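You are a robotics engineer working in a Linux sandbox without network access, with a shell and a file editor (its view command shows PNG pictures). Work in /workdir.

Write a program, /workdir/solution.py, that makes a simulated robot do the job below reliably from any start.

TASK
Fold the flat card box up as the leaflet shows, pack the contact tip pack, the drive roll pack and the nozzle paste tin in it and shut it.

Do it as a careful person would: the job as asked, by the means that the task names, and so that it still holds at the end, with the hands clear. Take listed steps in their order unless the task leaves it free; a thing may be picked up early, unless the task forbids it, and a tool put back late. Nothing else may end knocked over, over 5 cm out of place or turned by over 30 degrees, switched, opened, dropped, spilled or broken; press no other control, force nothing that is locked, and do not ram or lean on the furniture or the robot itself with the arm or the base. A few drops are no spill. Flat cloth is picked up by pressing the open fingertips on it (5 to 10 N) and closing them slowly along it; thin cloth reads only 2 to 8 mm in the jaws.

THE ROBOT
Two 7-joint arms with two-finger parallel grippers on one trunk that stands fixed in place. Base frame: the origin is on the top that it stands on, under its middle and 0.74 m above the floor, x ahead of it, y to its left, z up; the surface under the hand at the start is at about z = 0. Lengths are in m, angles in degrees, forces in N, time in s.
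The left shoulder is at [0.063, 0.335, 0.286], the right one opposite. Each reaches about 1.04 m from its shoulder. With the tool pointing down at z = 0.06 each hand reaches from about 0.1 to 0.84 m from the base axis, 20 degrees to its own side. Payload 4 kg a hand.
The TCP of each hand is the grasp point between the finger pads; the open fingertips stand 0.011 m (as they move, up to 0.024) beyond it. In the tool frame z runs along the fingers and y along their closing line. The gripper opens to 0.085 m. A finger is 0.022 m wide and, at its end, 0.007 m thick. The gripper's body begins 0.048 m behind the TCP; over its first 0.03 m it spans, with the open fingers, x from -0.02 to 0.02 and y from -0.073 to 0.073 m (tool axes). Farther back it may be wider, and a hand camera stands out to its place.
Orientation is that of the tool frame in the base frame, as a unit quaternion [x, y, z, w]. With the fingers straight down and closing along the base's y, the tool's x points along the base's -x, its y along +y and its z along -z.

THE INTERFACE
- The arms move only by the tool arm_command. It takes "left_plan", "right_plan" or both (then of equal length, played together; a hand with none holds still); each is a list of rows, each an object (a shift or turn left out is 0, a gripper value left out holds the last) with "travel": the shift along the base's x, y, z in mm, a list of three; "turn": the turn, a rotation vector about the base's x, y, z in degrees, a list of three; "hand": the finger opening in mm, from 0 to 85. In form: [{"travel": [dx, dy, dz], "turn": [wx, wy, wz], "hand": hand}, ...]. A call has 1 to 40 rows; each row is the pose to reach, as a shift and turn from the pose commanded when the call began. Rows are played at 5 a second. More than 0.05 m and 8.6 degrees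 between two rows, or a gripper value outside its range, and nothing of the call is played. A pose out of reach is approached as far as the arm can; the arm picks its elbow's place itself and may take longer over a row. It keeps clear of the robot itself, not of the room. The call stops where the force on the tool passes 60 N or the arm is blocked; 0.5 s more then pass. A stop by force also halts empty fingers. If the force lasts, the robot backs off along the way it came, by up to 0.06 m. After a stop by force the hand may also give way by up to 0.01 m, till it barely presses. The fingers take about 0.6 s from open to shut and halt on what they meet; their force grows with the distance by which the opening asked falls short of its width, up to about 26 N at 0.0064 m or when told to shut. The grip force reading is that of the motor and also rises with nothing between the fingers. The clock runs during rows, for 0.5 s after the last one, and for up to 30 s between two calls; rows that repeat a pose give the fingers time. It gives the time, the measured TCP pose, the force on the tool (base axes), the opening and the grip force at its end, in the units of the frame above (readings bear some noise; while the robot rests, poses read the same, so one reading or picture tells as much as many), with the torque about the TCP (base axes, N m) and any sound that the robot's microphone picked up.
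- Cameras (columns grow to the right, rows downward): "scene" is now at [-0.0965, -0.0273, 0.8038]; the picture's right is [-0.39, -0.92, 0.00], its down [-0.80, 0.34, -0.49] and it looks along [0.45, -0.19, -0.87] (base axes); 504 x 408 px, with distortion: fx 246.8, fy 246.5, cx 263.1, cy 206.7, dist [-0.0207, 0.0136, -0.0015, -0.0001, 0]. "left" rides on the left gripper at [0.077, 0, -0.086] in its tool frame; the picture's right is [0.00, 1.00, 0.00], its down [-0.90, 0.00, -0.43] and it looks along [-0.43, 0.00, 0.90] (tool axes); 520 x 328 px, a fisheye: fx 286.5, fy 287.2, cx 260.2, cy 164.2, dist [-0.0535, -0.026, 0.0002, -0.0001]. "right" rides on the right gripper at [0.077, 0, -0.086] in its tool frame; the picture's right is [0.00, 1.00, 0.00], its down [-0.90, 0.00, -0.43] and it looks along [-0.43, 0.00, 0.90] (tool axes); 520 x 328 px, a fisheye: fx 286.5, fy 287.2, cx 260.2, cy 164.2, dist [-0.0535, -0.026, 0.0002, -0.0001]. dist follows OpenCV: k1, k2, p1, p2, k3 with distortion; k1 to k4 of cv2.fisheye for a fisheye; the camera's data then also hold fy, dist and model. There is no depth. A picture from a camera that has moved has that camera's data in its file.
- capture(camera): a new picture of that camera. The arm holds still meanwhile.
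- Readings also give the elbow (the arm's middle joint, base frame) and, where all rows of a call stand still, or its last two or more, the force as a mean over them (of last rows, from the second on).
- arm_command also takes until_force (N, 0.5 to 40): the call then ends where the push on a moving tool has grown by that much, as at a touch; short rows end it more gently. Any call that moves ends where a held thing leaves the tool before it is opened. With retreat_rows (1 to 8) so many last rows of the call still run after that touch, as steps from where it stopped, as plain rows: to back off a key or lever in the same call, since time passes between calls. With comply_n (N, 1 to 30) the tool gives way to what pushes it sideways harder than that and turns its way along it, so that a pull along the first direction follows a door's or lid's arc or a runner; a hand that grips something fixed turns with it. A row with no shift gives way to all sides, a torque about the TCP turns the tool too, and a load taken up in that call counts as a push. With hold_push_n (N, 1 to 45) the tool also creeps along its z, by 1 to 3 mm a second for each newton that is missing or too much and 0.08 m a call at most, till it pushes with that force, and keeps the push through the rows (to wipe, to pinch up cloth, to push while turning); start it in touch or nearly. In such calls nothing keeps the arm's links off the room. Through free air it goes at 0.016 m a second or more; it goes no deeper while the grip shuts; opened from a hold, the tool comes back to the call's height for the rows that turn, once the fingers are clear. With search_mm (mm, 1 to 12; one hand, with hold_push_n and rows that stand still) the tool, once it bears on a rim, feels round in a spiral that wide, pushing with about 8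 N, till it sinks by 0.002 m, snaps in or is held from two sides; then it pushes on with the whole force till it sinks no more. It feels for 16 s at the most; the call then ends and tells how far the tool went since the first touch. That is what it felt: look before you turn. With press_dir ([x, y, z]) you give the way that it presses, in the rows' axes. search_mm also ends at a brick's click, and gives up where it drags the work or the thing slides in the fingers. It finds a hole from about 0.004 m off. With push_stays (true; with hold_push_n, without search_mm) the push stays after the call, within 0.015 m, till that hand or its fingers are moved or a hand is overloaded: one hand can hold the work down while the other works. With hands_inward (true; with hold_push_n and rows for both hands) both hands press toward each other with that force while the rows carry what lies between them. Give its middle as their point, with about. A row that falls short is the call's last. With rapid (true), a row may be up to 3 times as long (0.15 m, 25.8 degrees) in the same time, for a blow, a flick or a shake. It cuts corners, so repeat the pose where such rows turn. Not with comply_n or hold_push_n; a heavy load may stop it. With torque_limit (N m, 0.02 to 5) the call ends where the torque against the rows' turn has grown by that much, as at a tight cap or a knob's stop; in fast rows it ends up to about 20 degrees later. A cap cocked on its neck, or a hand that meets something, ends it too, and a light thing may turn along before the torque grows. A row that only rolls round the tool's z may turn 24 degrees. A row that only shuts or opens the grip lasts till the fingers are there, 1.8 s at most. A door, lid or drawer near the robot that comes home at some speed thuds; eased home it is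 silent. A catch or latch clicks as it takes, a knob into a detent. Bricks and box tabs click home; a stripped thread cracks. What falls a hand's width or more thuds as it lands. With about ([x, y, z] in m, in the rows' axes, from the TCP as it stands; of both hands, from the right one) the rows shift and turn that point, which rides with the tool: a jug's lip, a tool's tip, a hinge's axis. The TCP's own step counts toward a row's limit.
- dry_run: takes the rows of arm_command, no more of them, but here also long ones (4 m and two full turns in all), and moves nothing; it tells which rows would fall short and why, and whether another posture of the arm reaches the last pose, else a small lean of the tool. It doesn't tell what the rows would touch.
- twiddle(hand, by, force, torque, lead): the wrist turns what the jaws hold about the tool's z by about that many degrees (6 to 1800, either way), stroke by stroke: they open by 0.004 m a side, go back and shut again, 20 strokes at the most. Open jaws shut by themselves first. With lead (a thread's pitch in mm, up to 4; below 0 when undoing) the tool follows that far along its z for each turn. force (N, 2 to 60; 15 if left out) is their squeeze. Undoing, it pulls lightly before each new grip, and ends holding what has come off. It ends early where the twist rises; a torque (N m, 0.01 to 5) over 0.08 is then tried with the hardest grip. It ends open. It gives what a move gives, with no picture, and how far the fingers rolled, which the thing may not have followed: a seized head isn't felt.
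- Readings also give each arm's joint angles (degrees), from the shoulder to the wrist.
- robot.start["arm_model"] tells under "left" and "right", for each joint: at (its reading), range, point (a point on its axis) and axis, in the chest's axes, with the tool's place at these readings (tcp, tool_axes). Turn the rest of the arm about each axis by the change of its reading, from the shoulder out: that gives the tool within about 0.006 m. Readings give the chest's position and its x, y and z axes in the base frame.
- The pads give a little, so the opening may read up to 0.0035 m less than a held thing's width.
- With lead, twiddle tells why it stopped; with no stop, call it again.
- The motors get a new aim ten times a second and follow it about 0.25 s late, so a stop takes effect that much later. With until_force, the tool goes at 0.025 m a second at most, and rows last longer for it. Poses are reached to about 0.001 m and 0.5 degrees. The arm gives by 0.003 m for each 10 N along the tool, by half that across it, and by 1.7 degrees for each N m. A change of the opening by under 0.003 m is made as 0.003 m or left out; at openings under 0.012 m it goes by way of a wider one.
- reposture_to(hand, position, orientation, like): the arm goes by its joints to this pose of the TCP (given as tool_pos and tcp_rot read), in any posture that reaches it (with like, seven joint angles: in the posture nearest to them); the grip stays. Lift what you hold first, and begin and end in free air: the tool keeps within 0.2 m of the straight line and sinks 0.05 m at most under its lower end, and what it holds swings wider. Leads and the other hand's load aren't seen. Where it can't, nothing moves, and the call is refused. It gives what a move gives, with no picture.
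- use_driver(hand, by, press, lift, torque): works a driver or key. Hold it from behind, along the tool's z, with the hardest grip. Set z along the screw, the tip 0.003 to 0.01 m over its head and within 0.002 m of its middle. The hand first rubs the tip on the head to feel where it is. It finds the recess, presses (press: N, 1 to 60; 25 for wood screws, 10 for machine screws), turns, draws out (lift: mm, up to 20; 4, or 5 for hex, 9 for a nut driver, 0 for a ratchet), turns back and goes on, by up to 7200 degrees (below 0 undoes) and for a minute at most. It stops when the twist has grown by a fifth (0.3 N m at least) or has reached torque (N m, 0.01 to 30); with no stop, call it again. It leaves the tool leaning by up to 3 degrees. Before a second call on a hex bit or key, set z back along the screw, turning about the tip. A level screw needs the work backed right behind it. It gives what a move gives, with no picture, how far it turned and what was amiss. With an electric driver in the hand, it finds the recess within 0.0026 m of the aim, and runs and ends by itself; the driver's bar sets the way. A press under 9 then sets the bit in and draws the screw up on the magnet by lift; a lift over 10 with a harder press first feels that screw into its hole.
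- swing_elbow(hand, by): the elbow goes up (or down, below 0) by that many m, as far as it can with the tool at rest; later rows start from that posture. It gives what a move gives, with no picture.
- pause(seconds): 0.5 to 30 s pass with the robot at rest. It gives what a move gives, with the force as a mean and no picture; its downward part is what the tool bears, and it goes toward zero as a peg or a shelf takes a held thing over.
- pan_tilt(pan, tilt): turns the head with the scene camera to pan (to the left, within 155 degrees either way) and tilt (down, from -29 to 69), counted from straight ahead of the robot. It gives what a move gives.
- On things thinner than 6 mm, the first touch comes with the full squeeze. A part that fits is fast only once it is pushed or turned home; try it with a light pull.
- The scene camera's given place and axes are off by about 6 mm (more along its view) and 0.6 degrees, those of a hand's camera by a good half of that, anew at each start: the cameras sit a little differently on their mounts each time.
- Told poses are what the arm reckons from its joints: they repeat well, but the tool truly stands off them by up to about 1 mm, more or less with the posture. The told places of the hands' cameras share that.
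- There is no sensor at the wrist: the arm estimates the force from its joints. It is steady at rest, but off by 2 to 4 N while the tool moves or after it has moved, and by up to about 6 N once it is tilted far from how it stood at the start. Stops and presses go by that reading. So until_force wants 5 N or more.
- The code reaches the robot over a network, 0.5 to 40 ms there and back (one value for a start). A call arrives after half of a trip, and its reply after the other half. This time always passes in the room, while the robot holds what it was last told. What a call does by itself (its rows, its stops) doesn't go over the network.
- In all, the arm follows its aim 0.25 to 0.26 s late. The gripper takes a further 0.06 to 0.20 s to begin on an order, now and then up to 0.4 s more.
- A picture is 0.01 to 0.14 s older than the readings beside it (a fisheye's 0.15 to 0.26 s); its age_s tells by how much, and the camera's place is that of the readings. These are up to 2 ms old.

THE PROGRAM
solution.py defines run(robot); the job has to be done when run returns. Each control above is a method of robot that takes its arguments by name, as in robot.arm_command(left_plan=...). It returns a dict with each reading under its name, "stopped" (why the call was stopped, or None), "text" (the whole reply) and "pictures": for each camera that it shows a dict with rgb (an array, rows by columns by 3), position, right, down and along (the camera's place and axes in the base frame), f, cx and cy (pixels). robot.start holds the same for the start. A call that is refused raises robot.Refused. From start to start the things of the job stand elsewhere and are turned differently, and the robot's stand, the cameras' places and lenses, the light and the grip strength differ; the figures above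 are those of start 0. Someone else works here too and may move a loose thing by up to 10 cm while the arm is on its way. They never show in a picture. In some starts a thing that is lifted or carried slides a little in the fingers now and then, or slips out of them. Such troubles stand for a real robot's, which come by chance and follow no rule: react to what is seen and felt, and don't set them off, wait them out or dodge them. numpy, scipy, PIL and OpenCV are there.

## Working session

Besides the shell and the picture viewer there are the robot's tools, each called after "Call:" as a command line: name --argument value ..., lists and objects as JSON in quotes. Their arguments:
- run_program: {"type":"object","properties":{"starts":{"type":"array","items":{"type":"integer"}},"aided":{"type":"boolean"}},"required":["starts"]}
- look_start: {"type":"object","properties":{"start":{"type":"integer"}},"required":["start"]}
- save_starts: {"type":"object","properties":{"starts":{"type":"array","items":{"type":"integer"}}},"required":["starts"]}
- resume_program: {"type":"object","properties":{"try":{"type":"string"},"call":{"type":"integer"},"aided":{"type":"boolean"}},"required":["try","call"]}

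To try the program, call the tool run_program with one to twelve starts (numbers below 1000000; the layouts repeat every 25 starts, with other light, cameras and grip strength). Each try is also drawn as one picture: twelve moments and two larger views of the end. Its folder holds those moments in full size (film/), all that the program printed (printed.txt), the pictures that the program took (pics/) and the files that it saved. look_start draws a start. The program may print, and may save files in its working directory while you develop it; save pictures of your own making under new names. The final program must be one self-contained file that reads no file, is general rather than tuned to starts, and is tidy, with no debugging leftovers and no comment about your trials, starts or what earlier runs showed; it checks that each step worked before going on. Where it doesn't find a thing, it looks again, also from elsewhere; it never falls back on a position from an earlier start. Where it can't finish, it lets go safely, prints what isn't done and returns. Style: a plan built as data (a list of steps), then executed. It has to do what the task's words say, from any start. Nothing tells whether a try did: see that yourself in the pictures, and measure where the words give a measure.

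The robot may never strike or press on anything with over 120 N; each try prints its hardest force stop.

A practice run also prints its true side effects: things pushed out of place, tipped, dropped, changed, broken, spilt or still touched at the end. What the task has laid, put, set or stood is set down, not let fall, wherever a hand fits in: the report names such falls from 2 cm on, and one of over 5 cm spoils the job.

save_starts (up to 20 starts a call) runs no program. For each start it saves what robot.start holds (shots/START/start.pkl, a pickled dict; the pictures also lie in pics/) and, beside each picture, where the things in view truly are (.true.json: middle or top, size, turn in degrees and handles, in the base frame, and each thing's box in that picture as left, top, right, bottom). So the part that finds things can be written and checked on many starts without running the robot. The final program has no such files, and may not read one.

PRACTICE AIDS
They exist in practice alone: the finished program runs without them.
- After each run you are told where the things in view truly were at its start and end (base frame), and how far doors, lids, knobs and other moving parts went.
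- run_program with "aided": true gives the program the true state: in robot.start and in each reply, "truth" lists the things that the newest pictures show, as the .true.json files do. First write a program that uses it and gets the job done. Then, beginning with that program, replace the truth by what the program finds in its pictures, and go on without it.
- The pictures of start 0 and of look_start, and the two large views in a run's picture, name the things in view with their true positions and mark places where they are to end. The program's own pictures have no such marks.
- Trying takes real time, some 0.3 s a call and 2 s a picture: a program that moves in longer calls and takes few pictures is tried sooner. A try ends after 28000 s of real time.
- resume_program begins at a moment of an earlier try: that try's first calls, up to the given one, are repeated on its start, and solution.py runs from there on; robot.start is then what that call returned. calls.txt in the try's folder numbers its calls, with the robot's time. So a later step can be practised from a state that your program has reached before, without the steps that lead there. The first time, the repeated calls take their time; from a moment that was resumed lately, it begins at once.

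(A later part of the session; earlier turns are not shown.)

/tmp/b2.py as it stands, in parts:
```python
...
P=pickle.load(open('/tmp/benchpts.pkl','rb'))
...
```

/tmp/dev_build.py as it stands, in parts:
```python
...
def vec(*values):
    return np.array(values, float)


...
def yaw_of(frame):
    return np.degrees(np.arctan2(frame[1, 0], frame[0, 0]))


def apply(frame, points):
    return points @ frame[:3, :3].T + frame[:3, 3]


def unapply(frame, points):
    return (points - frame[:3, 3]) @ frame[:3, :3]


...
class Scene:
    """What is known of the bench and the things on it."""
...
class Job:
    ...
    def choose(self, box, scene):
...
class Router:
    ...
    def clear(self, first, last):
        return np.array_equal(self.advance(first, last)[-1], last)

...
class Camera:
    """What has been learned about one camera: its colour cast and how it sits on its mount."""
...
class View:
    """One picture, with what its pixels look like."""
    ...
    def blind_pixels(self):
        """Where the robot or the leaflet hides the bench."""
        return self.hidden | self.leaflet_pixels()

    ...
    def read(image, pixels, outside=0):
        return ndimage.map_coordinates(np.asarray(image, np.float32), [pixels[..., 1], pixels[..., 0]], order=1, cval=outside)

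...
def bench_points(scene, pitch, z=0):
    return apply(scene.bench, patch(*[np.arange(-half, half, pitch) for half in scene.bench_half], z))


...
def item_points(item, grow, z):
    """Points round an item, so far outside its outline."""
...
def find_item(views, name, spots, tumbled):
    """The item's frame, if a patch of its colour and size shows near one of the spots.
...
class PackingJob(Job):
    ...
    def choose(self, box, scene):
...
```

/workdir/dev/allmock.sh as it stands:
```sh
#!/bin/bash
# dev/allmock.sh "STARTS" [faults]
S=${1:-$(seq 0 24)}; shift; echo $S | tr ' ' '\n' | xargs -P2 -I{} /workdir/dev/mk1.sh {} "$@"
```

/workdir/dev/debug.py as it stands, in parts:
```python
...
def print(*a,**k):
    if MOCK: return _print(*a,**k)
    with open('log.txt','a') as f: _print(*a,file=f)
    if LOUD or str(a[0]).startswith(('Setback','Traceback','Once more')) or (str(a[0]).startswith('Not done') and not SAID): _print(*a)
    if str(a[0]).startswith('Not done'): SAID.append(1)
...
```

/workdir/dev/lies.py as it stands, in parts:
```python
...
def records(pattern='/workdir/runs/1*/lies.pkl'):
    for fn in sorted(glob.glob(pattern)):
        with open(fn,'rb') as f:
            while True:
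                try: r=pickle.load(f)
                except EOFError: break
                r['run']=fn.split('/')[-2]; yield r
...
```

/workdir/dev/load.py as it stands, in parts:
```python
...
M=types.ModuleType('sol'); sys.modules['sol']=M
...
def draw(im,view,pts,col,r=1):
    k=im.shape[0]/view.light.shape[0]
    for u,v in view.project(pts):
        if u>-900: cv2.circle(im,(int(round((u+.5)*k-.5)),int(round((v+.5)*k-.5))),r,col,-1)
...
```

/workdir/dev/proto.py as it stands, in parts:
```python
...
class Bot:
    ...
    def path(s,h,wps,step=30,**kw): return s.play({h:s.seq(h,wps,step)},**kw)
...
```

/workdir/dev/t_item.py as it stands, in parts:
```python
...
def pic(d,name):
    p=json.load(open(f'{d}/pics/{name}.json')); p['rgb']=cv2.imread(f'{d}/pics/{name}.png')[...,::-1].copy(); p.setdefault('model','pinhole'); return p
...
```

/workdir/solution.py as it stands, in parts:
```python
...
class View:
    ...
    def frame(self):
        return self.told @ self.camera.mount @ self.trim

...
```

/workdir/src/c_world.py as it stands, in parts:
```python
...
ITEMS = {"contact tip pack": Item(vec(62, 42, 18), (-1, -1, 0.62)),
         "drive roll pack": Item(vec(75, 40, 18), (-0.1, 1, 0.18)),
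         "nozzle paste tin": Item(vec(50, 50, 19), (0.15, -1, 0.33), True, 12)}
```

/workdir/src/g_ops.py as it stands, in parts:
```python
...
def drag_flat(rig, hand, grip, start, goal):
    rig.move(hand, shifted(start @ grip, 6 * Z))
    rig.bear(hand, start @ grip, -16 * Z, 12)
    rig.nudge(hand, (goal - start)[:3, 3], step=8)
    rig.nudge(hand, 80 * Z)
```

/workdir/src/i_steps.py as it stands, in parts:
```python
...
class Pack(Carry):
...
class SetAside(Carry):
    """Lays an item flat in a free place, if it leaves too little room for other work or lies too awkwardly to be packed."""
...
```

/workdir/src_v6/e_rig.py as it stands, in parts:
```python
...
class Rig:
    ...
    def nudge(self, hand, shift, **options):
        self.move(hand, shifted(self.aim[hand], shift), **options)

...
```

```bash
cd /workdir; export OMP_NUM_THREADS=1 OPENBLAS_NUM_THREADS=1; python3 - <<'E'
def sub(p,a,b):
    s=open(p).read(); assert s.count(a)==1,(p,a,s.count(a)); open(p,'w').write(s.replace(a,b))
sub('src/g_ops.py','rig.nudge(hand, (goal - start)[:3, 3], step=8)','rig.nudge(hand, (goal - start)[:3, 3], step=8, until_force=25)')
E
sed -n 108,171p src/e_rig.py; sed -n 84,103p dev/mock.py | cut -c1-220
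```

```text
        self.move(hand, (self.aim[hand], opening))

    def wait(self, seconds):
        self.take(self.call("pause", seconds=seconds))

    def loaded(self, hand, target, force):
        """The pose to ask for so that the fingertips push with that force when they are at the target."""
        give = compliance(hand, self.posture(hand)) @ force
        return shifted(target, give * min(1, MOST_GIVE / max(norm(give), 1)))

    def bear(self, hand, target, force, leeway):
        """Pushes with the force from about the target on, till the fingertips go no further. Gives their pose."""
        direction, here = unit(force), target
        for _ in range(6):
            self.move(hand, self.loaded(hand, here, force), step=5)
            further = (self.measured(hand) - here)[:3, 3] @ direction
            here = shifted(here, further * direction)
            log_bear(self, hand, further, force)
            if abs((here - target)[:3, 3] @ direction) > leeway:
                break
            if abs(further) < 1:
                return here
        raise Trouble("the hand found nothing to bear on where it should be")

    def insist(self, hand):
        """Makes up for how far the arm gives under its load."""
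        target = self.aim[hand][:3, 3]
        for _ in range(3):
            missing = target - self.measured(hand)[:3, 3]
            if np.linalg.norm(missing) < 1 or np.linalg.norm(self.force(hand)) > 24:
                break
            self.nudge(hand, missing)

    def travel(self, hand, goal, scene, attempts=600):
        """Takes the arm to the posture through free air, a laden hand low over the bench if it can; False if there is no route."""
        if np.abs(goal - self.posture(hand)).max() < 0.5:
            return True
        for caution in (15, 40, 65):
            router = Router(hand, scene, self.opening(hand), self.body(OTHER[hand]), caution)
            route = self.is_holding(hand) and router.route(self.posture(hand), goal, 500, over_bench=True)
            route = route or router.route(self.posture(hand), goal, attempts)
            if route is None:
                break
            with suppress(OutOfReach):
                for joints in router.strides(route):
                    self.stride(hand, joints)
                return True
        return False

    def stride(self, hand, joints):
        """Goes by the joints; where the robot won't, as it is close to the other arm, by rows along the same path."""
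        path = forward(hand, np.linspace(self.posture(hand), joints, 9))[0]
        try:
            reply = self.call(
                "reposture_to", hand=hand, position=(apply(path[-1], -TCP_TO_TIP * Z) / 1000).tolist(),
                orientation=Rotation.from_matrix(path[-1, :3, :3]).as_quat().tolist(), like=joints.tolist())
        except Trouble:
            log('   by rows', hand)
            return self.move(hand, *path[1:])
        self.aim[hand] = path[-1]
        self.take(reply, [hand])
        log_stride(self, hand, joints)


            for n,f in W.items.items():
                if norm(f[:3,3]-s.tip(h)[:3,3])<20: HELD[h]=(n,np.linalg.inv(s.tip(h))@f); s.st[h+'_finger_force']=26; s.span=int(abs(f[:3,0]@s.tip(h)[:3,1])<.7)
        if w>0 and h in HELD: s.drop(h)
        s.st[h+'_gripper_width']=(ITEMS[HELD[h][0]].size[s.span] if h in HELD else w or 2.9*('flap' in FLAGS and s.tip(h)[2,3]>15))/1000
    def arm_command(s,**k):
        for h in HANDS:
            rows=k.get(h+'_plan')
            if not rows: continue
            p=np.array(s.st[h+'_tool_pos']); R=Rot.from_quat(s.st[h+'_tcp_rot']).as_matrix(); last=np.zeros(3); assert len(rows)<=40
            for i,r in enumerate(rows):
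                t=np.array(r.get('travel',[0,0,0])); assert np.linalg.norm(t-last)<=50.01; last=t; assert 0<=r.get('hand',0)<=85
                if i%3==0 or i==len(rows)-1: s.put(h,p+t/1000,Rot.from_rotvec(np.radians(r.get('turn',[0,0,0]))).as_matrix()@R)
                if 'hand' in r: s.hand(h,r['hand'])
            s.t+=.5+.2*len(rows)
        return s.reply('heard: click, click' if 'click' in FLAGS and any(r.get('hand')==8.5 for h in HANDS for r in k.get(h+'_plan',[])) else '')
    def reposture_to(s,hand,position,orientation,like=None):
        if hand in HELD: P=forward(hand,np.linspace(s.st[hand+'_joint angles'],like,12))[0][:,:3,3]; print('   carry inset',W.inset(P).min().round(),'top',P[:,2].max().round())
        s.t+=1+np.abs(np.array(like)-s.st[hand+'_joint angles']).max()/30; s.put(hand,position,Rot.from_quat(orientation).as_matrix(),like)
        if hand in HELD and rng.random()<float(FAULTS.get('slip',0)): print('FAULT slip',HELD[hand][0]); s.drop(hand); s.st[hand+'_gripper_width']=0
        if rng.random()<float(FAULTS.get('box',0)):
```

```bash
cd /workdir; export OMP_NUM_THREADS=1 OPENBLAS_NUM_THREADS=1; cat > /tmp/t.py <<'E'
import sys; sys.path.insert(0,'/workdir/dev')
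from t_item import *
L=[]; M.log_fit_item=lambda *a: L.append(round(float(a[0]),2))
R=records('/workdir/runs/107_start385943'); r=[r for r in R if r['n']==12][-1]
sc=Scene(); sc.__dict__.update(r['scene']); d='/workdir/runs/104_start385943'
names=sorted((f[:-4] for f in os.listdir(d+'/pics') if f.endswith('png')),key=lambda n:int(n.split('_')[0]))
spots=bench_points(sc,8,14); hits=[]
for n in [n for n in names if 415<int(n.split('_')[0])<520]:
    cam=Camera(None); cam.__dict__.update(r['cams'][n.split('_')[1]]); v=View(cam,pic(d,n),sc,np.zeros((1,3))+1e4,np.ones(1)); L.clear()
    f=find_item([v],'nozzle paste tin',spots,True)
    if f is not None: print(n,f[:3,3],f[2,2],L); hits.append(f)
print(sc.leaflet[:2,3],yaw_of(sc.leaflet),'tin in leaflet frame',unapply(sc.leaflet,hits[0][:3,3]))
sc.items={'nozzle paste tin':hits[0]}
job=SetAside('nozzle paste tin').job({},sc); c=job.choose(sc.box,sc); print(c.merit,c.work and (c.work.hand,c.work.detail['grasp'],c.work.opening))
job=Pack('nozzle paste tin',(-24,41)).job({},sc); print({h:[(p.detail['grasp'],round(p.merit,2)) for p in P[:3]] for h,P in job.picks.items()})
E
python3 /tmp/t.py 2>&1 | tail -20
```

```text
433_scene [-270. -765.    0.] 1.0 [0.57]
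[-195.1 -142.2] 98.51962700921958 tin in leaflet frame [-604.9  166.3    0. ]
0.9453695766938089 ('right', (1, 0), np.float64(74.0))
{'left': [], 'right': [((1, 0), np.float64(0.92)), ((1, 0), np.float64(0.92)), ((1, 0), np.float64(0.92))]}
```

```bash
cd /workdir; export OMP_NUM_THREADS=1 OPENBLAS_NUM_THREADS=1; cat > /tmp/t2.py <<'E'
exec(open('/tmp/t.py').read().split('for n in [n')[0])
ims=[]
for n in ('427_right','433_scene'):
    cam=Camera(None); cam.__dict__.update(r['cams'][n.split('_')[1]]); v=View(cam,pic(d,n),sc,np.zeros((1,3))+1e4,np.ones(1)); L.clear()
    f=find_item([v],'nozzle paste tin',spots,True); print(L)
    a=v.rgb.astype(np.uint8).copy()
    if f is not None: draw(a,v,apply(f,item_points(ITEMS['nozzle paste tin'],4,19)),(255,0,0))
    b=np.select([v.blind_pixels()[...,None],(v.plain&(v.light>.5))[...,None]],[v.rgb*vec(.3,.6,.3),vec(255,255,255)],v.rgb*.3).astype(np.uint8)
    ims+= [cv2.resize(x,(700,480)) for x in(a,b)]
cv2.imwrite('/workdir/pics/a.png',np.vstack([np.hstack(ims[:2]),np.hstack(ims[2:])])[...,::-1])
E
python3 /tmp/t2.py; grep -n "LEAFLET" src/c_world.py
```

```text
[0.49]
[0.57]
80:LEAFLET_FACE = np.array([(-210, -96.5, 0), (210, -96.5, 0), (210, 56, 265), (-210, 56, 265)], float)
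81:LEAFLET_PLANES = np.array([(1, 0, 0, 210), (-1, 0, 0, 210), (0, 0, 1, 266), (0, -1, 0, 99.5), (0, 1, 0, 96.5),
119:        gaps.append(np.max([local @ plane[:3] - plane[3] for plane in LEAFLET_PLANES], 0))
```

View /workdir/pics/a.png

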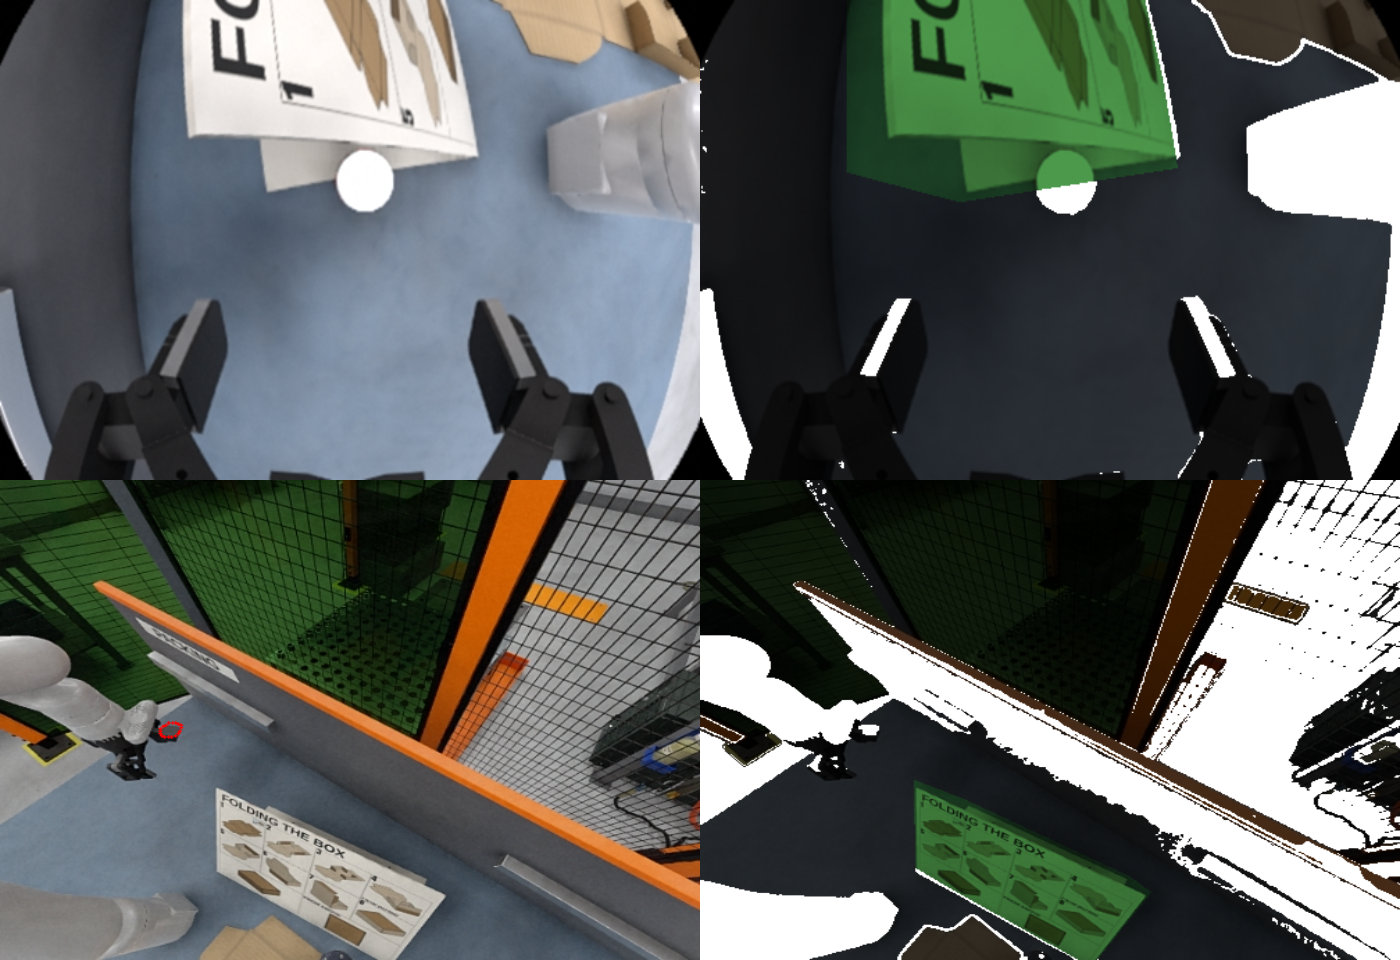

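```bash
cd /workdir; export OMP_NUM_THREADS=1 OPENBLAS_NUM_THREADS=1; python3 dev/final.py /tmp/final_v5.py; diff final_v4.py /tmp/final_v5.py | grep -c '^[<>]'; cat src/[a-i]*.py dev/debug.py > /tmp/dev_build.py; export SOL=/tmp/dev_build.py; dev/allmock.sh "" slip=0.03 item=0.005 box=0.002 2>&1 | cut -c1-170 > /tmp/allmock.txt; sort -n /tmp/allmock.txt
```

```text
never used: ['yaw_of', 'run', '_']
undefined: set()
  unused in job {'scene'}
  unused in act {'choice'}
  unused in act {'choice'}
  unused in crowding {'scene'}
2500 lines; over 140: []
suspicious: []
176
Still running in the background as job /tmp/bash_jobs.1000/6f56b68ff5a7 (pid 24671).
```

```bash
cd /workdir; grep -n "yaw_of" src/*.py | cut -c1-140; sed -n 1,40p /tmp/final_v5.py
```

```text
src/a_geometry.py:67:def yaw_of(frame):
src/h_cell.py:155:        log('slide', way.hand, round(way.merit, 2), unapply(self.scene.box, goal[:3, 3])[:2], round(wrap(yaw_of(goal) - ya
"""Fold a flat mailer box, pack three spares in it and shut it.

Lengths are in mm and angles in degrees. A pose is a 4x4 matrix; that of a hand has its origin
at the tip of the shut fingers. The box frame lies under the middle of the box's floor, with y
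toward the lid.
"""
import re
from contextlib import suppress
from dataclasses import dataclass, field, replace
from functools import cached_property
from itertools import compress, product

import cv2
import numpy as np
from scipy import linalg, ndimage, optimize
from scipy.spatial.transform import Rotation

X, Y, Z = np.eye(3)
HANDS = ("left", "right")
OTHER = {"left": "right", "right": "left"}


class Trouble(Exception):
    """A step did not go as it should."""


class OutOfReach(Trouble):
    """The robot would not go all the way."""


class NoRoute(Trouble):
    """No way through free air was found."""


# ---------------------------------------------------------------- geometry

def vec(*values):
    return np.array(values, float)
```

```bash
cd /workdir; export OMP_NUM_THREADS=1 OPENBLAS_NUM_THREADS=1; sort -n /tmp/allmock.txt | sed 's/slip=0.03 item=0.005 box=0.002//'; sed -n 64,72p src/a_geometry.py
```

```text
0 : done 19 slides 11 drag 1 reach 0 inspect 2 faults 0 bad 0 setbacks 1 |  |  mock ok 767 calls 923 s; cpu 55 inside 3
1 : done 16 slides 10 drag 1 reach 0 inspect 0 faults 0 bad 0 setbacks 0 |  |  mock ok 703 calls 889 s; cpu 44 inside 3
2 : done 16 slides 6 drag 0 reach 0 inspect 2 faults 2 bad 0 setbacks 1 |  |  mock ok 634 calls 764 s; cpu 51 inside 3
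3 : done 16 slides 12 drag 0 reach 0 inspect 2 faults 5 bad 0 setbacks 0 |  |  mock ok 786 calls 980 s; cpu 60 inside 3
4 : done 16 slides 6 drag 0 reach 0 inspect 1 faults 5 bad 0 setbacks 2 |  |  mock ok 627 calls 783 s; cpu 47 inside 3
5 : done 16 slides 8 drag 0 reach 0 inspect 1 faults 3 bad 0 setbacks 1 |  |  mock ok 664 calls 792 s; cpu 51 inside 3
6 : done 16 slides 8 drag 0 reach 0 inspect 0 faults 0 bad 0 setbacks 1 |  |  mock ok 679 calls 844 s; cpu 44 inside 3
7 : done 16 slides 5 drag 0 reach 0 inspect 1 faults 1 bad 0 setbacks 1 |  |  mock ok 620 calls 754 s; cpu 43 inside 3
8 : done 16 slides 4 drag 0 reach 0 inspect 2 faults 1 bad 0 setbacks 0 |  |  mock ok 603 calls 762 s; cpu 42 inside 3
9 : done 16 slides 7 drag 1 reach 0 inspect 2 faults 1 bad 0 setbacks 0 |  |  mock ok 660 calls 825 s; cpu 46 inside 3
10 : done 16 slides 3 drag 0 reach 0 inspect 1 faults 1 bad 0 setbacks 1 |  |  mock ok 573 calls 697 s; cpu 45 inside 3
11 : done 16 slides 6 drag 0 reach 0 inspect 1 faults 1 bad 0 setbacks 0 |  |  mock ok 633 calls 787 s; cpu 40 inside 3
12 : done 16 slides 6 drag 0 reach 0 inspect 1 faults 0 bad 0 setbacks 0 |  |  mock ok 643 calls 756 s; cpu 48 inside 3
13 : done 16 slides 9 drag 0 reach 1 inspect 0 faults 8 bad 0 setbacks 1 |  |  mock ok 728 calls 893 s; cpu 66 inside 3
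14 : done 16 slides 7 drag 0 reach 0 inspect 1 faults 5 bad 0 setbacks 2 |  |  mock ok 664 calls 814 s; cpu 52 inside 3
15 : done 16 slides 5 drag 0 reach 0 inspect 0 faults 0 bad 0 setbacks 0 |  |  mock ok 594 calls 713 s; cpu 40 inside 3
16 : done 16 slides 13 drag 0 reach 2 inspect 0 faults 3 bad 0 setbacks 3 |  |  mock ok 805 calls 976 s; cpu 75 inside 3
17 : done 16 slides 10 drag 1 reach 0 inspect 2 faults 6 bad 0 setbacks 2 |  |  mock ok 745 calls 904 s; cpu 67 inside 3
18 : done 16 slides 9 drag 0 reach 0 inspect 1 faults 2 bad 0 setbacks 0 |  |  mock ok 693 calls 848 s; cpu 54 inside 3
19 : done 16 slides 5 drag 0 reach 0 inspect 3 faults 0 bad 0 setbacks 0 |  |  mock ok 631 calls 797 s; cpu 52 inside 3
20 : done 16 slides 11 drag 1 reach 0 inspect 1 faults 2 bad 0 setbacks 2 |  |  mock ok 769 calls 935 s; cpu 55 inside 3
21 : done 16 slides 6 drag 1 reach 0 inspect 0 faults 4 bad 0 setbacks 2 |  |  mock ok 624 calls 772 s; cpu 46 inside 3
22 : done 16 slides 10 drag 0 reach 0 inspect 1 faults 3 bad 0 setbacks 4 |  |  mock ok 796 calls 943 s; cpu 61 inside 3
23 : done 19 slides 6 drag 0 reach 1 inspect 1 faults 1 bad 0 setbacks 0 |  |  mock ok 709 calls 901 s; cpu 51 inside 3
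24 : done 16 slides 8 drag 0 reach 9 inspect 0 faults 1 bad 0 setbacks 1 |  |  mock ok 663 calls 788 s; cpu 45 inside 3
    return pose([x, y, 0], turn(Z, yaw))


def yaw_of(frame):
    return np.degrees(np.arctan2(frame[1, 0], frame[0, 0]))


def apply(frame, points):
    return points @ frame[:3, :3].T + frame[:3, 3]
```

```bash
cd /workdir; export OMP_NUM_THREADS=1 OPENBLAS_NUM_THREADS=1; python3 - <<'E'
p='src/a_geometry.py'; s=open(p).read(); d='''def yaw_of(frame):
    return np.degrees(np.arctan2(frame[1, 0], frame[0, 0]))


'''
assert d in s; open(p,'w').write(s.replace(d,''))
open('dev/debug.py','a').write('\n'+d)
E
python3 dev/final.py; cp solution.py final_v5.py; rm -rf src_v7; cp -r src src_v7; diff final_v4.py final_v5.py | grep '^>' | cut -c1-150; for s in 135140 298720 176608 264596 722542 507582 855476 621456 179050 810854 433488 446673; do ls -d runs/*_start$s 2>/dev/null; done
```

```text
never used: ['run', '_']
undefined: set()
  unused in job {'scene'}
  unused in act {'choice'}
  unused in act {'choice'}
  unused in crowding {'scene'}
2496 lines; over 140: []
suspicious: []
>             return np.maximum(norm(local[..., :2]) - self.size[0] / 2, np.abs(local[..., 2]) - self.size[2])
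>     def on_edge(self):
>         """Its frames when it stands on an edge, with its middle over the origin."""
>         length, width, height = self.size / 2
>         return [pose([0, height, width], turn(X, 90)), pose([-height, 0, length], turn(Y, 90))][:2 - self.round]
> 
>     def turned_over(self):
>         return pose(self.size[2] * Z, turn(X, 180))
> 
>     def likeness(self, frame, model):
>         """Of the frames in which it fills the same space as in this one, that which is turned least from the model."""
>         return min((frame @ flip @ flat_pose(0, 0, yaw) for flip in (np.eye(4), self.turned_over())
>                     for yaw in range(0, 360, 2 if self.round else 180)), key=lambda same: apart(model, same)[1])
> 
>     if not ways:
>         return []
>     @cached_property
>     def plain(self):
>         """The pixels that show neither table, card nor an item's colour."""
>         return ~(self.table | self.card | (sum(self.tints.values()) > 1))
> 
>     def looks_down_on(self, points):
>         """Whether the camera is high enough over the points not to take what is behind the bench for them."""
>         return unit(self.frame[:3, 3] - points)[:, 2] > 0.4
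> 
> def item_rims(item, grow, low, high):
>     return np.vstack([item_points(item, grow, z) for z in (low, high)])
> 
> 
> def find_upturned(views, item, spots):
>     """The frame of a tin that shows its silver base near one of the spots, or None."""
>     points = np.vstack([item_points(item, grow, item.size[2]) for grow in (-17, -10, -5, 0, 6)])
>     weights, spots = np.repeat([1, 1, 1, -0.5, -1], len(points) // 5), spots * vec(1, 1, 0)
>     for view in views:
>         silver = ndimage.gaussian_filter(1.0 * (view.plain & (view.light > 0.5) & ~view.blind_pixels()), 0.5)
>         start = spots[(view.at(silver, spots[:, None] + points) @ weights * view.looks_down_on(spots)).argmax()]
>         frame, score = seek([view], [silver], points, weights, pose(start), (8, 8), 0)
>         if score > 0.55:
>             return frame
>     return None
> 
> 
> def fit_item(views, evidence, item, origin, lies):
>     """The frame near the origin in which the item matches the evidence, lying flat or in one of the other lies, or None."""
>     def fit(inside, outside, lie, reach, swing):
>         weights = np.r_[np.ones(len(inside)), np.full(len(outside), -0.5)]
>         frame, score = seek(views, evidence, np.vstack([inside, outside]), weights, origin, (reach, reach), swing)
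>         return frame @ lie, score / len(views)
> 
>     low, top = item.bright_from, item.size[2]
>     found, best = fit(np.vstack([item_rims(item, -2, low + 2, top), item_points(item, -9, top)]), item_rims(item, 3, low, top),
>                       np.eye(4), 28, 90 * (not item.round))
>     for lie in lies:
>         rims = [apply(lie, item_rims(item, grow, -grow, top + grow)) for grow in (-2, 2)]
>         frame, score = fit(*[rim[rim[:, 2] > 1.6 * low - 3] for rim in rims], lie, 60, 90)
>         if score > max(best, 0.35):
>             found, best = frame, score
>     return found if best > 0.15 else None
> 
> 
> def find_item(views, name, spots, tumbled):
>     """The item's frame, if a patch of its colour and size shows near one of the spots.
> 
>     One that has tumbled may also show its base, or stand on edge, which only a close view can tell."""
>     frame = find_upturned(views, item, spots) if tumbled and item.round else None
>     votes = sum(view.at(ndimage.uniform_filter(colour * 1.0, 5), spots) * view.looks_down_on(spots)
>                 for view, colour in zip(views, colours))
>     if frame is not None or votes.max() < 0.15:
>         return frame
>     near = [k for k in ranges.argsort()[:2] if ranges[k] < 1.5 * ranges.min()]
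>     evidence = [ndimage.gaussian_filter(np.select([colours[k], views[k].plain], [1, 0.7], -1), 1.2) * ~blind[k] for k in near]
>     lies = item.on_edge() if tumbled and ranges.min() < 450 else []
>     return fit_item([views[k] for k in near], evidence, item, pose(start * vec(1, 1, 0)), lies)
>         self.last_seen = {}    # where each item was last found or dropped
>         self.strays = set()    # items that have gone astray and may have tumbled
>         inner = spots[self.scene.inset(spots) > 25]
>         found = {name: find_item(views, name, spots if name in self.strays else inner, name in self.strays) for name in names}
>         self.last_seen.update({name: frame[:3, 3] for name, frame in found.items()})
>         now = ITEMS[name].likeness(self.scene.items[name], before)
>         if np.any(apart(before, now) > vec(within, 20)):
>         return now @ np.linalg.inv(before)
>     def is_in_box(self, name):
>         spots = apply(self.scene.box, patch(*[np.arange(-64, 65, 8)] * 2, 17))
>         return find_item(self.look(self.scene.box[:3, 3], HANDS), name, spots, name in self.strays) is not None
> def comes_from_above(hand_pose):
>     """Whether the fingers close on a level line and the camera keeps off the bench."""
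>     x, y, z = hand_pose[2, :3]
>     return x > -0.65 and abs(y) < 0.1 and z < -0.6
> 
> 
>         sides = (scene.place_of(name), scene.place_of(name) @ item.turned_over())
>                  for way in ways([(side, cost) for side in sides], range(0, 360, 30 if item.round else 180), spare)
>                  if comes_from_above(way.poses[1])]
>     rig.nudge(hand, (goal - start)[:3, 3], step=8, until_force=25)
>         self.shape = {}       # the angles that the steps done so far are meant to leave
>         self.packed = set()   # the items in the box
>                 del self.scene.items[name]
>                 self.packed.add(name)
>     def places_to_search(self, name):
>         """Where the item last was, then where the head sees it, and then wherever the bench has not been seen bare."""
>         if name in self.eyes.last_seen:
>             yield self.eyes.last_seen.pop(name)
>         if self.eyes.note_items(self.eyes.panorama, [name]):
>             yield self.scene.items.pop(name)[:3, 3]
>         yield from self.eyes.likely_places(name)
> 
>     def search(self, name):
>         """Looks for the item till a hand sees it from right above."""
>         self.eyes.strays.add(name)
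>         for point in self.places_to_search(name):
>             for _ in range(3):
>                 way = self.view(point * vec(1, 1, 0), 330)
>                 if not way or not self.eyes.spot_item(name, point, [way.hand]):
>                     break
>                 if norm(self.scene.items[name][:3, 3] - point) < 80:
>                     return
>                 point = self.scene.items.pop(name)[:3, 3]
>         raise Trouble(f"the {name} is nowhere to be seen")
>             cell.eyes.last_seen[self.name] = cell.rig.aim[pick.hand][:3, 3] * vec(1, 1, 0)
>         cell.packed.add(self.name)
>             if cell.eyes.is_in_box(self.name):
>         cell.packed.discard(self.name)
>     """Lays an item flat in a free place, if it leaves too little room for other work or lies too awkwardly to be packed."""
>         flat = Rotation.from_rotvec(np.cross(now[:3, 2], Z) * np.pi / 2).as_matrix() @ now[:3, :3]
>         places = [(np.linalg.inv(scene.box) @ pose(spot, flat), norm(spot - now[:3, 3]) / 2000) for spot in spots]
```

Call:
run_program --starts '[135140,298720,176608,264596,722542,507582,855476,621456,179050,810854,433488,446673]'

```text
start 135140: the program ran to its end; ended at 966 s after 648 calls; force stops 0; side effects: none; picture: runs/108_start135140/film.png
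truly, at the start (base frame, m): flat card box middle [0.293, -0.336, 0.002], turned 67.0 degrees; contact tip pack middle [0.39, -0.644, 0.009], turned -110.0 degrees; flat card box inside top [0.292, -0.335, 0.003], turned 67.0 degrees; drive roll pack middle [0.484, -0.592, 0.009], turned 177.0 degrees; nozzle paste tin middle [0.279, -0.549, 0.01], turned 110.0 degrees; leaflet middle [0.516, -0.125, 0.133], turned -53.0 degrees; flat card box left front ear middle [0.344, -0.48, 0.002], turned to -0.0 degrees (shut 90.0, open 0.0); flat card box inner wall middle [0.443, -0.399, 0.002], turned to -0.0 degrees (shut 90.0, open 0.0); flat card box wall top middle [0.416, -0.388, 0.002], turned to -0.0 degrees (shut 90.0, open 0.0); flat card box front wall middle [0.388, -0.376, 0.002], turned to -0.0 degrees (shut 90.0, open 0.0); flat card box right side middle [0.337, -0.232, 0.002], turned to -0.0 degrees (shut 90.0, open 0.0); flat card box right front ear middle [0.431, -0.272, 0.002], turned to -0.0 degrees (shut 90.0, open 0.0); flat card box left side middle [0.249, -0.44, 0.002], turned to -0.0 degrees (shut 90.0, open 0.0); flat card box right back ear middle [0.243, -0.192, 0.002], turned to 0.0 degrees (shut 90.0, open 0.0); flat card box right lid wing middle [0.144, -0.162, 0.002], turned to 0.0 degrees (shut 90.0, open 0.0)
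truly, at the end (base frame, m): leaflet middle [0.516, -0.125, 0.133], turned -53.0 degrees; flat card box left side middle [0.289, -0.364, 0.028], turned to 90.6 degrees (shut 90.0, open 0.0); flat card box wall top middle [0.402, -0.367, 0.055], turned to 80.3 degrees (shut 90.0, open 0.0); flat card box left lid wing middle [0.291, -0.357, 0.032], turned to 93.1 degrees (shut 90.0, open 0.0); flat card box front wall middle [0.404, -0.37, 0.028], turned to 89.6 degrees (shut 90.0, open 0.0); flat card box inner wall middle [0.4, -0.364, 0.03], turned to 98.8 degrees (shut 90.0, open 0.0); flat card box lid flap middle [0.397, -0.361, 0.029], turned to 86.1 degrees (shut 90.0, open 0.0); flat card box right lid wing middle [0.417, -0.256, 0.032], turned to 94.1 degrees (shut 90.0, open 0.0); flat card box right side middle [0.424, -0.256, 0.028], turned to 89.7 degrees (shut 90.0, open 0.0)
truly, parts that move: flat card box left front ear turns from 90 (shut) to 0 (open) degrees: -0 at the start, -72.5 to 172 on the way, 89.6 at the end; flat card box inner wall turns from 90 (shut) to 0 (open) degrees: -0 at the start, -0 to 109.4 on the way, 98.8 at the end; flat card box wall top turns from 90 (shut) to 0 (open) degrees: -0 at the start, -0 to 94.9 on the way, 80.3 at the end; flat card box front wall turns from 90 (shut) to 0 (open) degrees: -0 at the start, -0.1 to 90.5 on the way, 89.6 at the end; flat card box right side turns from 90 (shut) to 0 (open) degrees: -0 at the start, -0 to 158.6 on the way, 89.7 at the end; flat card box right front ear turns from 90 (shut) to 0 (open) degrees: -0 at the start, -70.7 to 172.1 on the way, 89.6 at the end; flat card box left side turns from 90 (shut) to 0 (open) degrees: -0 at the start, -0 to 159.2 on the way,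 90.6 at the end; flat card box right back ear turns from 90 (shut) to 0 (open) degrees: 0 at the start, -70.7 to 172 on the way, 90.3 at the end
Done: raise the right side
Done: raise the left side
Done: fold the right back ear in
Done: fold the left front ear in
Done: fold the right front ear in
Done: fold the left back ear in
Done: roll the front wall over the ears and lock it
Done: bend the lid's flap up as a handle
Done: fold the back wall up and lay the lid back
Done: fold the lid's left wing
Done: fold the lid's flap
Done: fold the lid's right wing
Done: pack the contact tip pack
Done: pack the drive roll pack
Done: pack the nozzle paste tin
Done: shut the lid and tuck it in

start 298720: the program ran to its end; ended at 1041 s after 697 calls; force stops 0; side effects: none; picture: runs/108_start298720/film.png
truly, at the start (base frame, m): flat card box middle [0.15, 0.168, 0.002], turned 171.0 degrees; contact tip pack middle [0.253, 0.497, 0.009], turned 29.0 degrees; flat card box inside top [0.149, 0.166, 0.003], turned 171.0 degrees; drive roll pack middle [0.145, 0.636, 0.009], turned -132.0 degrees; nozzle paste tin middle [0.168, 0.452, 0.01], turned 74.0 degrees; flat card box left back ear middle [0.245, 0.049, 0.002], turned to 0.0 degrees (shut 90.0, open 0.0); flat card box left side middle [0.262, 0.15, 0.002], turned to -0.0 degrees (shut 90.0, open 0.0); flat card box left lid wing middle [0.219, -0.05, 0.002], turned to 0.0 degrees (shut 90.0, open 0.0); flat card box left front ear middle [0.277, 0.252, 0.002], turned to -0.0 degrees (shut 90.0, open 0.0); flat card box back wall middle [0.134, 0.066, 0.002], turned to -0.0 degrees (shut 90.0, open 0.0); flat card box lid middle [0.119, -0.031, 0.002], turned to 0.0 degrees (shut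 90.0, open 0.0); flat card box lid flap middle [0.104, -0.123, 0.002], turned to 0.0 degrees (shut 90.0, open 0.0); flat card box front wall middle [0.166, 0.27, 0.002], turned to -0.0 degrees (shut 90.0, open 0.0); flat card box wall top middle [0.17, 0.299, 0.002], turned to -0.0 degrees (shut 90.0, open 0.0)
truly, at the end (base frame, m): flat card box middle [0.242, 0.01, 0.002], turned -180.0 degrees; flat card box left lid wing middle [0.323, 0.006, 0.033], turned to 92.5 degrees (shut 90.0, open 0.0); flat card box left side middle [0.328, 0.01, 0.028], turned to 90.5 degrees (shut 90.0, open 0.0); flat card box lid middle [0.242, 0.003, 0.054], turned to 93.0 degrees (shut 90.0, open 0.0); flat card box wall top middle [0.241, 0.083, 0.055], turned to 80.5 degrees (shut 90.0, open 0.0); flat card box back wall middle [0.242, -0.068, 0.028], turned to 87.7 degrees (shut 90.0, open 0.0); flat card box front wall middle [0.241, 0.087, 0.028], turned to 89.5 degrees (shut 90.0, open 0.0); flat card box inner wall middle [0.241, 0.079, 0.03], turned to 98.6 degrees (shut 90.0, open 0.0); flat card box lid flap middle [0.241, 0.075, 0.031], turned to 86.8 degrees (shut 90.0, open 0.0); flat card box right lid wing middle [0.16, 0.006, 0.033], turned to 91.9 degrees (shut 90.0, open 0.0); flat card box right side middle [0.155, 0.01, 0.028], turned to 90.7 degrees (shut 90.0, open 0.0)
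truly, parts that move: flat card box left back ear turns from 90 (shut) to 0 (open) degrees: 0 at the start, -75.8 to 172 on the way, 90.6 at the end; flat card box left side turns from 90 (shut) to 0 (open) degrees: -0 at the start, -0 to 160.2 on the way, 90.5 at the end; flat card box left lid wing turns from 90 (shut) to 0 (open) degrees: 0 at the start, 0 to 157.4 on the way, 92.5 at the end; flat card box left front ear turns from 90 (shut) to 0 (open) degrees: -0 at the start, -75.9 to 172 on the way, 89.6 at the end; flat card box back wall turns from 90 (shut) to 0 (open) degrees: -0 at the start, -0.3 to 90.5 on the way, 87.7 at the end; flat card box lid turns from 90 (shut) to 0 (open) degrees: 0 at the start, -0.2 to 93 on the way, 93 at the end; flat card box lid flap turns from 90 (shut) to 0 (open) degrees: 0 at the start, -21.9 to 117.6 on the way, 86.8 at the end; flat card box front wall turns from 90 (shut) to 0 (open) degrees: -0 at the start, -0.1 to 90.5 on the way, 89.5 at the end
Done: raise the right side
Done: raise the left side
Done: fold the right front ear in
Done: fold the left front ear in
Done: fold the right back ear in
Done: fold the left back ear in
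Done: roll the front wall over the ears and lock it
Done: bend the lid's flap up as a handle
Done: fold the back wall up and lay the lid back
Done: fold the lid's flap
Done: fold the lid's left wing
Done: fold the lid's right wing
Done: pack the contact tip pack
Setback: the drive roll pack is not where it was
Once more: pack the drive roll pack
Done: pack the drive roll pack
Done: pack the nozzle paste tin
Done: shut the lid and tuck it in

start 176608: the program ran to its end; ended at 980 s after 628 calls; force stops 0; side effects: none; picture: runs/108_start176608/film.png
truly, at the start (base frame, m): flat card box middle [0.286, -0.347, 0.002], turned 68.0 degrees; contact tip pack middle [0.452, -0.555, 0.009], turned 114.0 degrees; flat card box inside top [0.284, -0.347, 0.003], turned 68.0 degrees; drive roll pack middle [0.419, -0.672, 0.009], turned -45.0 degrees; nozzle paste tin middle [0.558, -0.474, 0.01], turned -59.0 degrees; leaflet middle [0.501, -0.138, 0.133], turned -47.0 degrees; flat card box wall top middle [0.409, -0.398, 0.002], turned to -0.0 degrees (shut 90.0, open 0.0); flat card box inner wall middle [0.436, -0.409, 0.002], turned to -0.0 degrees (shut 90.0, open 0.0); flat card box front wall middle [0.381, -0.387, 0.002], turned to -0.0 degrees (shut 90.0, open 0.0); flat card box left front ear middle [0.337, -0.491, 0.002], turned to -0.0 degrees (shut 90.0, open 0.0); flat card box right front ear middle [0.424, -0.282, 0.002], turned to -0.0 degrees (shut 90.0, open 0.0); flat card box left side middle [0.242, -0.452, 0.002], turned to -0.0 degrees (shut 90.0, open 0.0); flat card box right side middle [0.329, -0.243, 0.002], turned to -0.0 degrees (shut 90.0, open 0.0); flat card box back wall middle [0.19, -0.308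, 0.002], turned to -0.0 degrees (shut 90.0, open 0.0); flat card box left back ear middle [0.148, -0.412, 0.002], turned to 0.0 degrees (shut 90.0, open 0.0); flat card box right back ear middle [0.234, -0.204, 0.002], turned to 0.0 degrees (shut 90.0, open 0.0)
truly, at the end (base frame, m): flat card box middle [0.319, -0.321, 0.002], turned 150.0 degrees; leaflet middle [0.501, -0.138, 0.133], turned -47.0 degrees; flat card box back wall middle [0.28, -0.388, 0.028], turned to 87.8 degrees (shut 90.0, open 0.0); flat card box left lid wing middle [0.387, -0.365, 0.033], turned to 93.2 degrees (shut 90.0, open 0.0); flat card box left side middle [0.394, -0.365, 0.028], turned to 89.8 degrees (shut 90.0, open 0.0); flat card box lid middle [0.316, -0.327, 0.053], turned to 93.4 degrees (shut 90.0, open 0.0); flat card box wall top middle [0.356, -0.257, 0.055], turned to 80.7 degrees (shut 90.0, open 0.0); flat card box front wall middle [0.358, -0.254, 0.028], turned to 89.5 degrees (shut 90.0, open 0.0)
truly, parts that move: flat card box wall top turns from 90 (shut) to 0 (open) degrees: -0 at the start, -0 to 90.7 on the way, 80.7 at the end; flat card box inner wall turns from 90 (shut) to 0 (open) degrees: -0 at the start, -0 to 109.3 on the way, 98.4 at the end; flat card box front wall turns from 90 (shut) to 0 (open) degrees: -0 at the start, -0.1 to 91.1 on the way, 89.5 at the end; flat card box left front ear turns from 90 (shut) to 0 (open) degrees: -0 at the start, -72.4 to 172 on the way, 89.6 at the end; flat card box right front ear turns from 90 (shut) to 0 (open) degrees: -0 at the start, -74.8 to 172 on the way, 89.6 at the end; flat card box left side turns from 90 (shut) to 0 (open) degrees: -0 at the start, -0 to 159.1 on the way, 89.8 at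 the end; flat card box right side turns from 90 (shut) to 0 (open) degrees: -0 at the start, -0 to 159.9 on the way, 90 at the end; flat card box back wall turns from 90 (shut) to 0 (open) degrees: -0 at the start, -0.1 to 90.5 on the way, 87.8 at the end
Done: raise the right side
Done: raise the left side
Done: fold the right back ear in
Done: fold the left front ear in
Done: fold the left back ear in
Done: fold the right front ear in
Done: roll the front wall over the ears and lock it
Done: bend the lid's flap up as a handle
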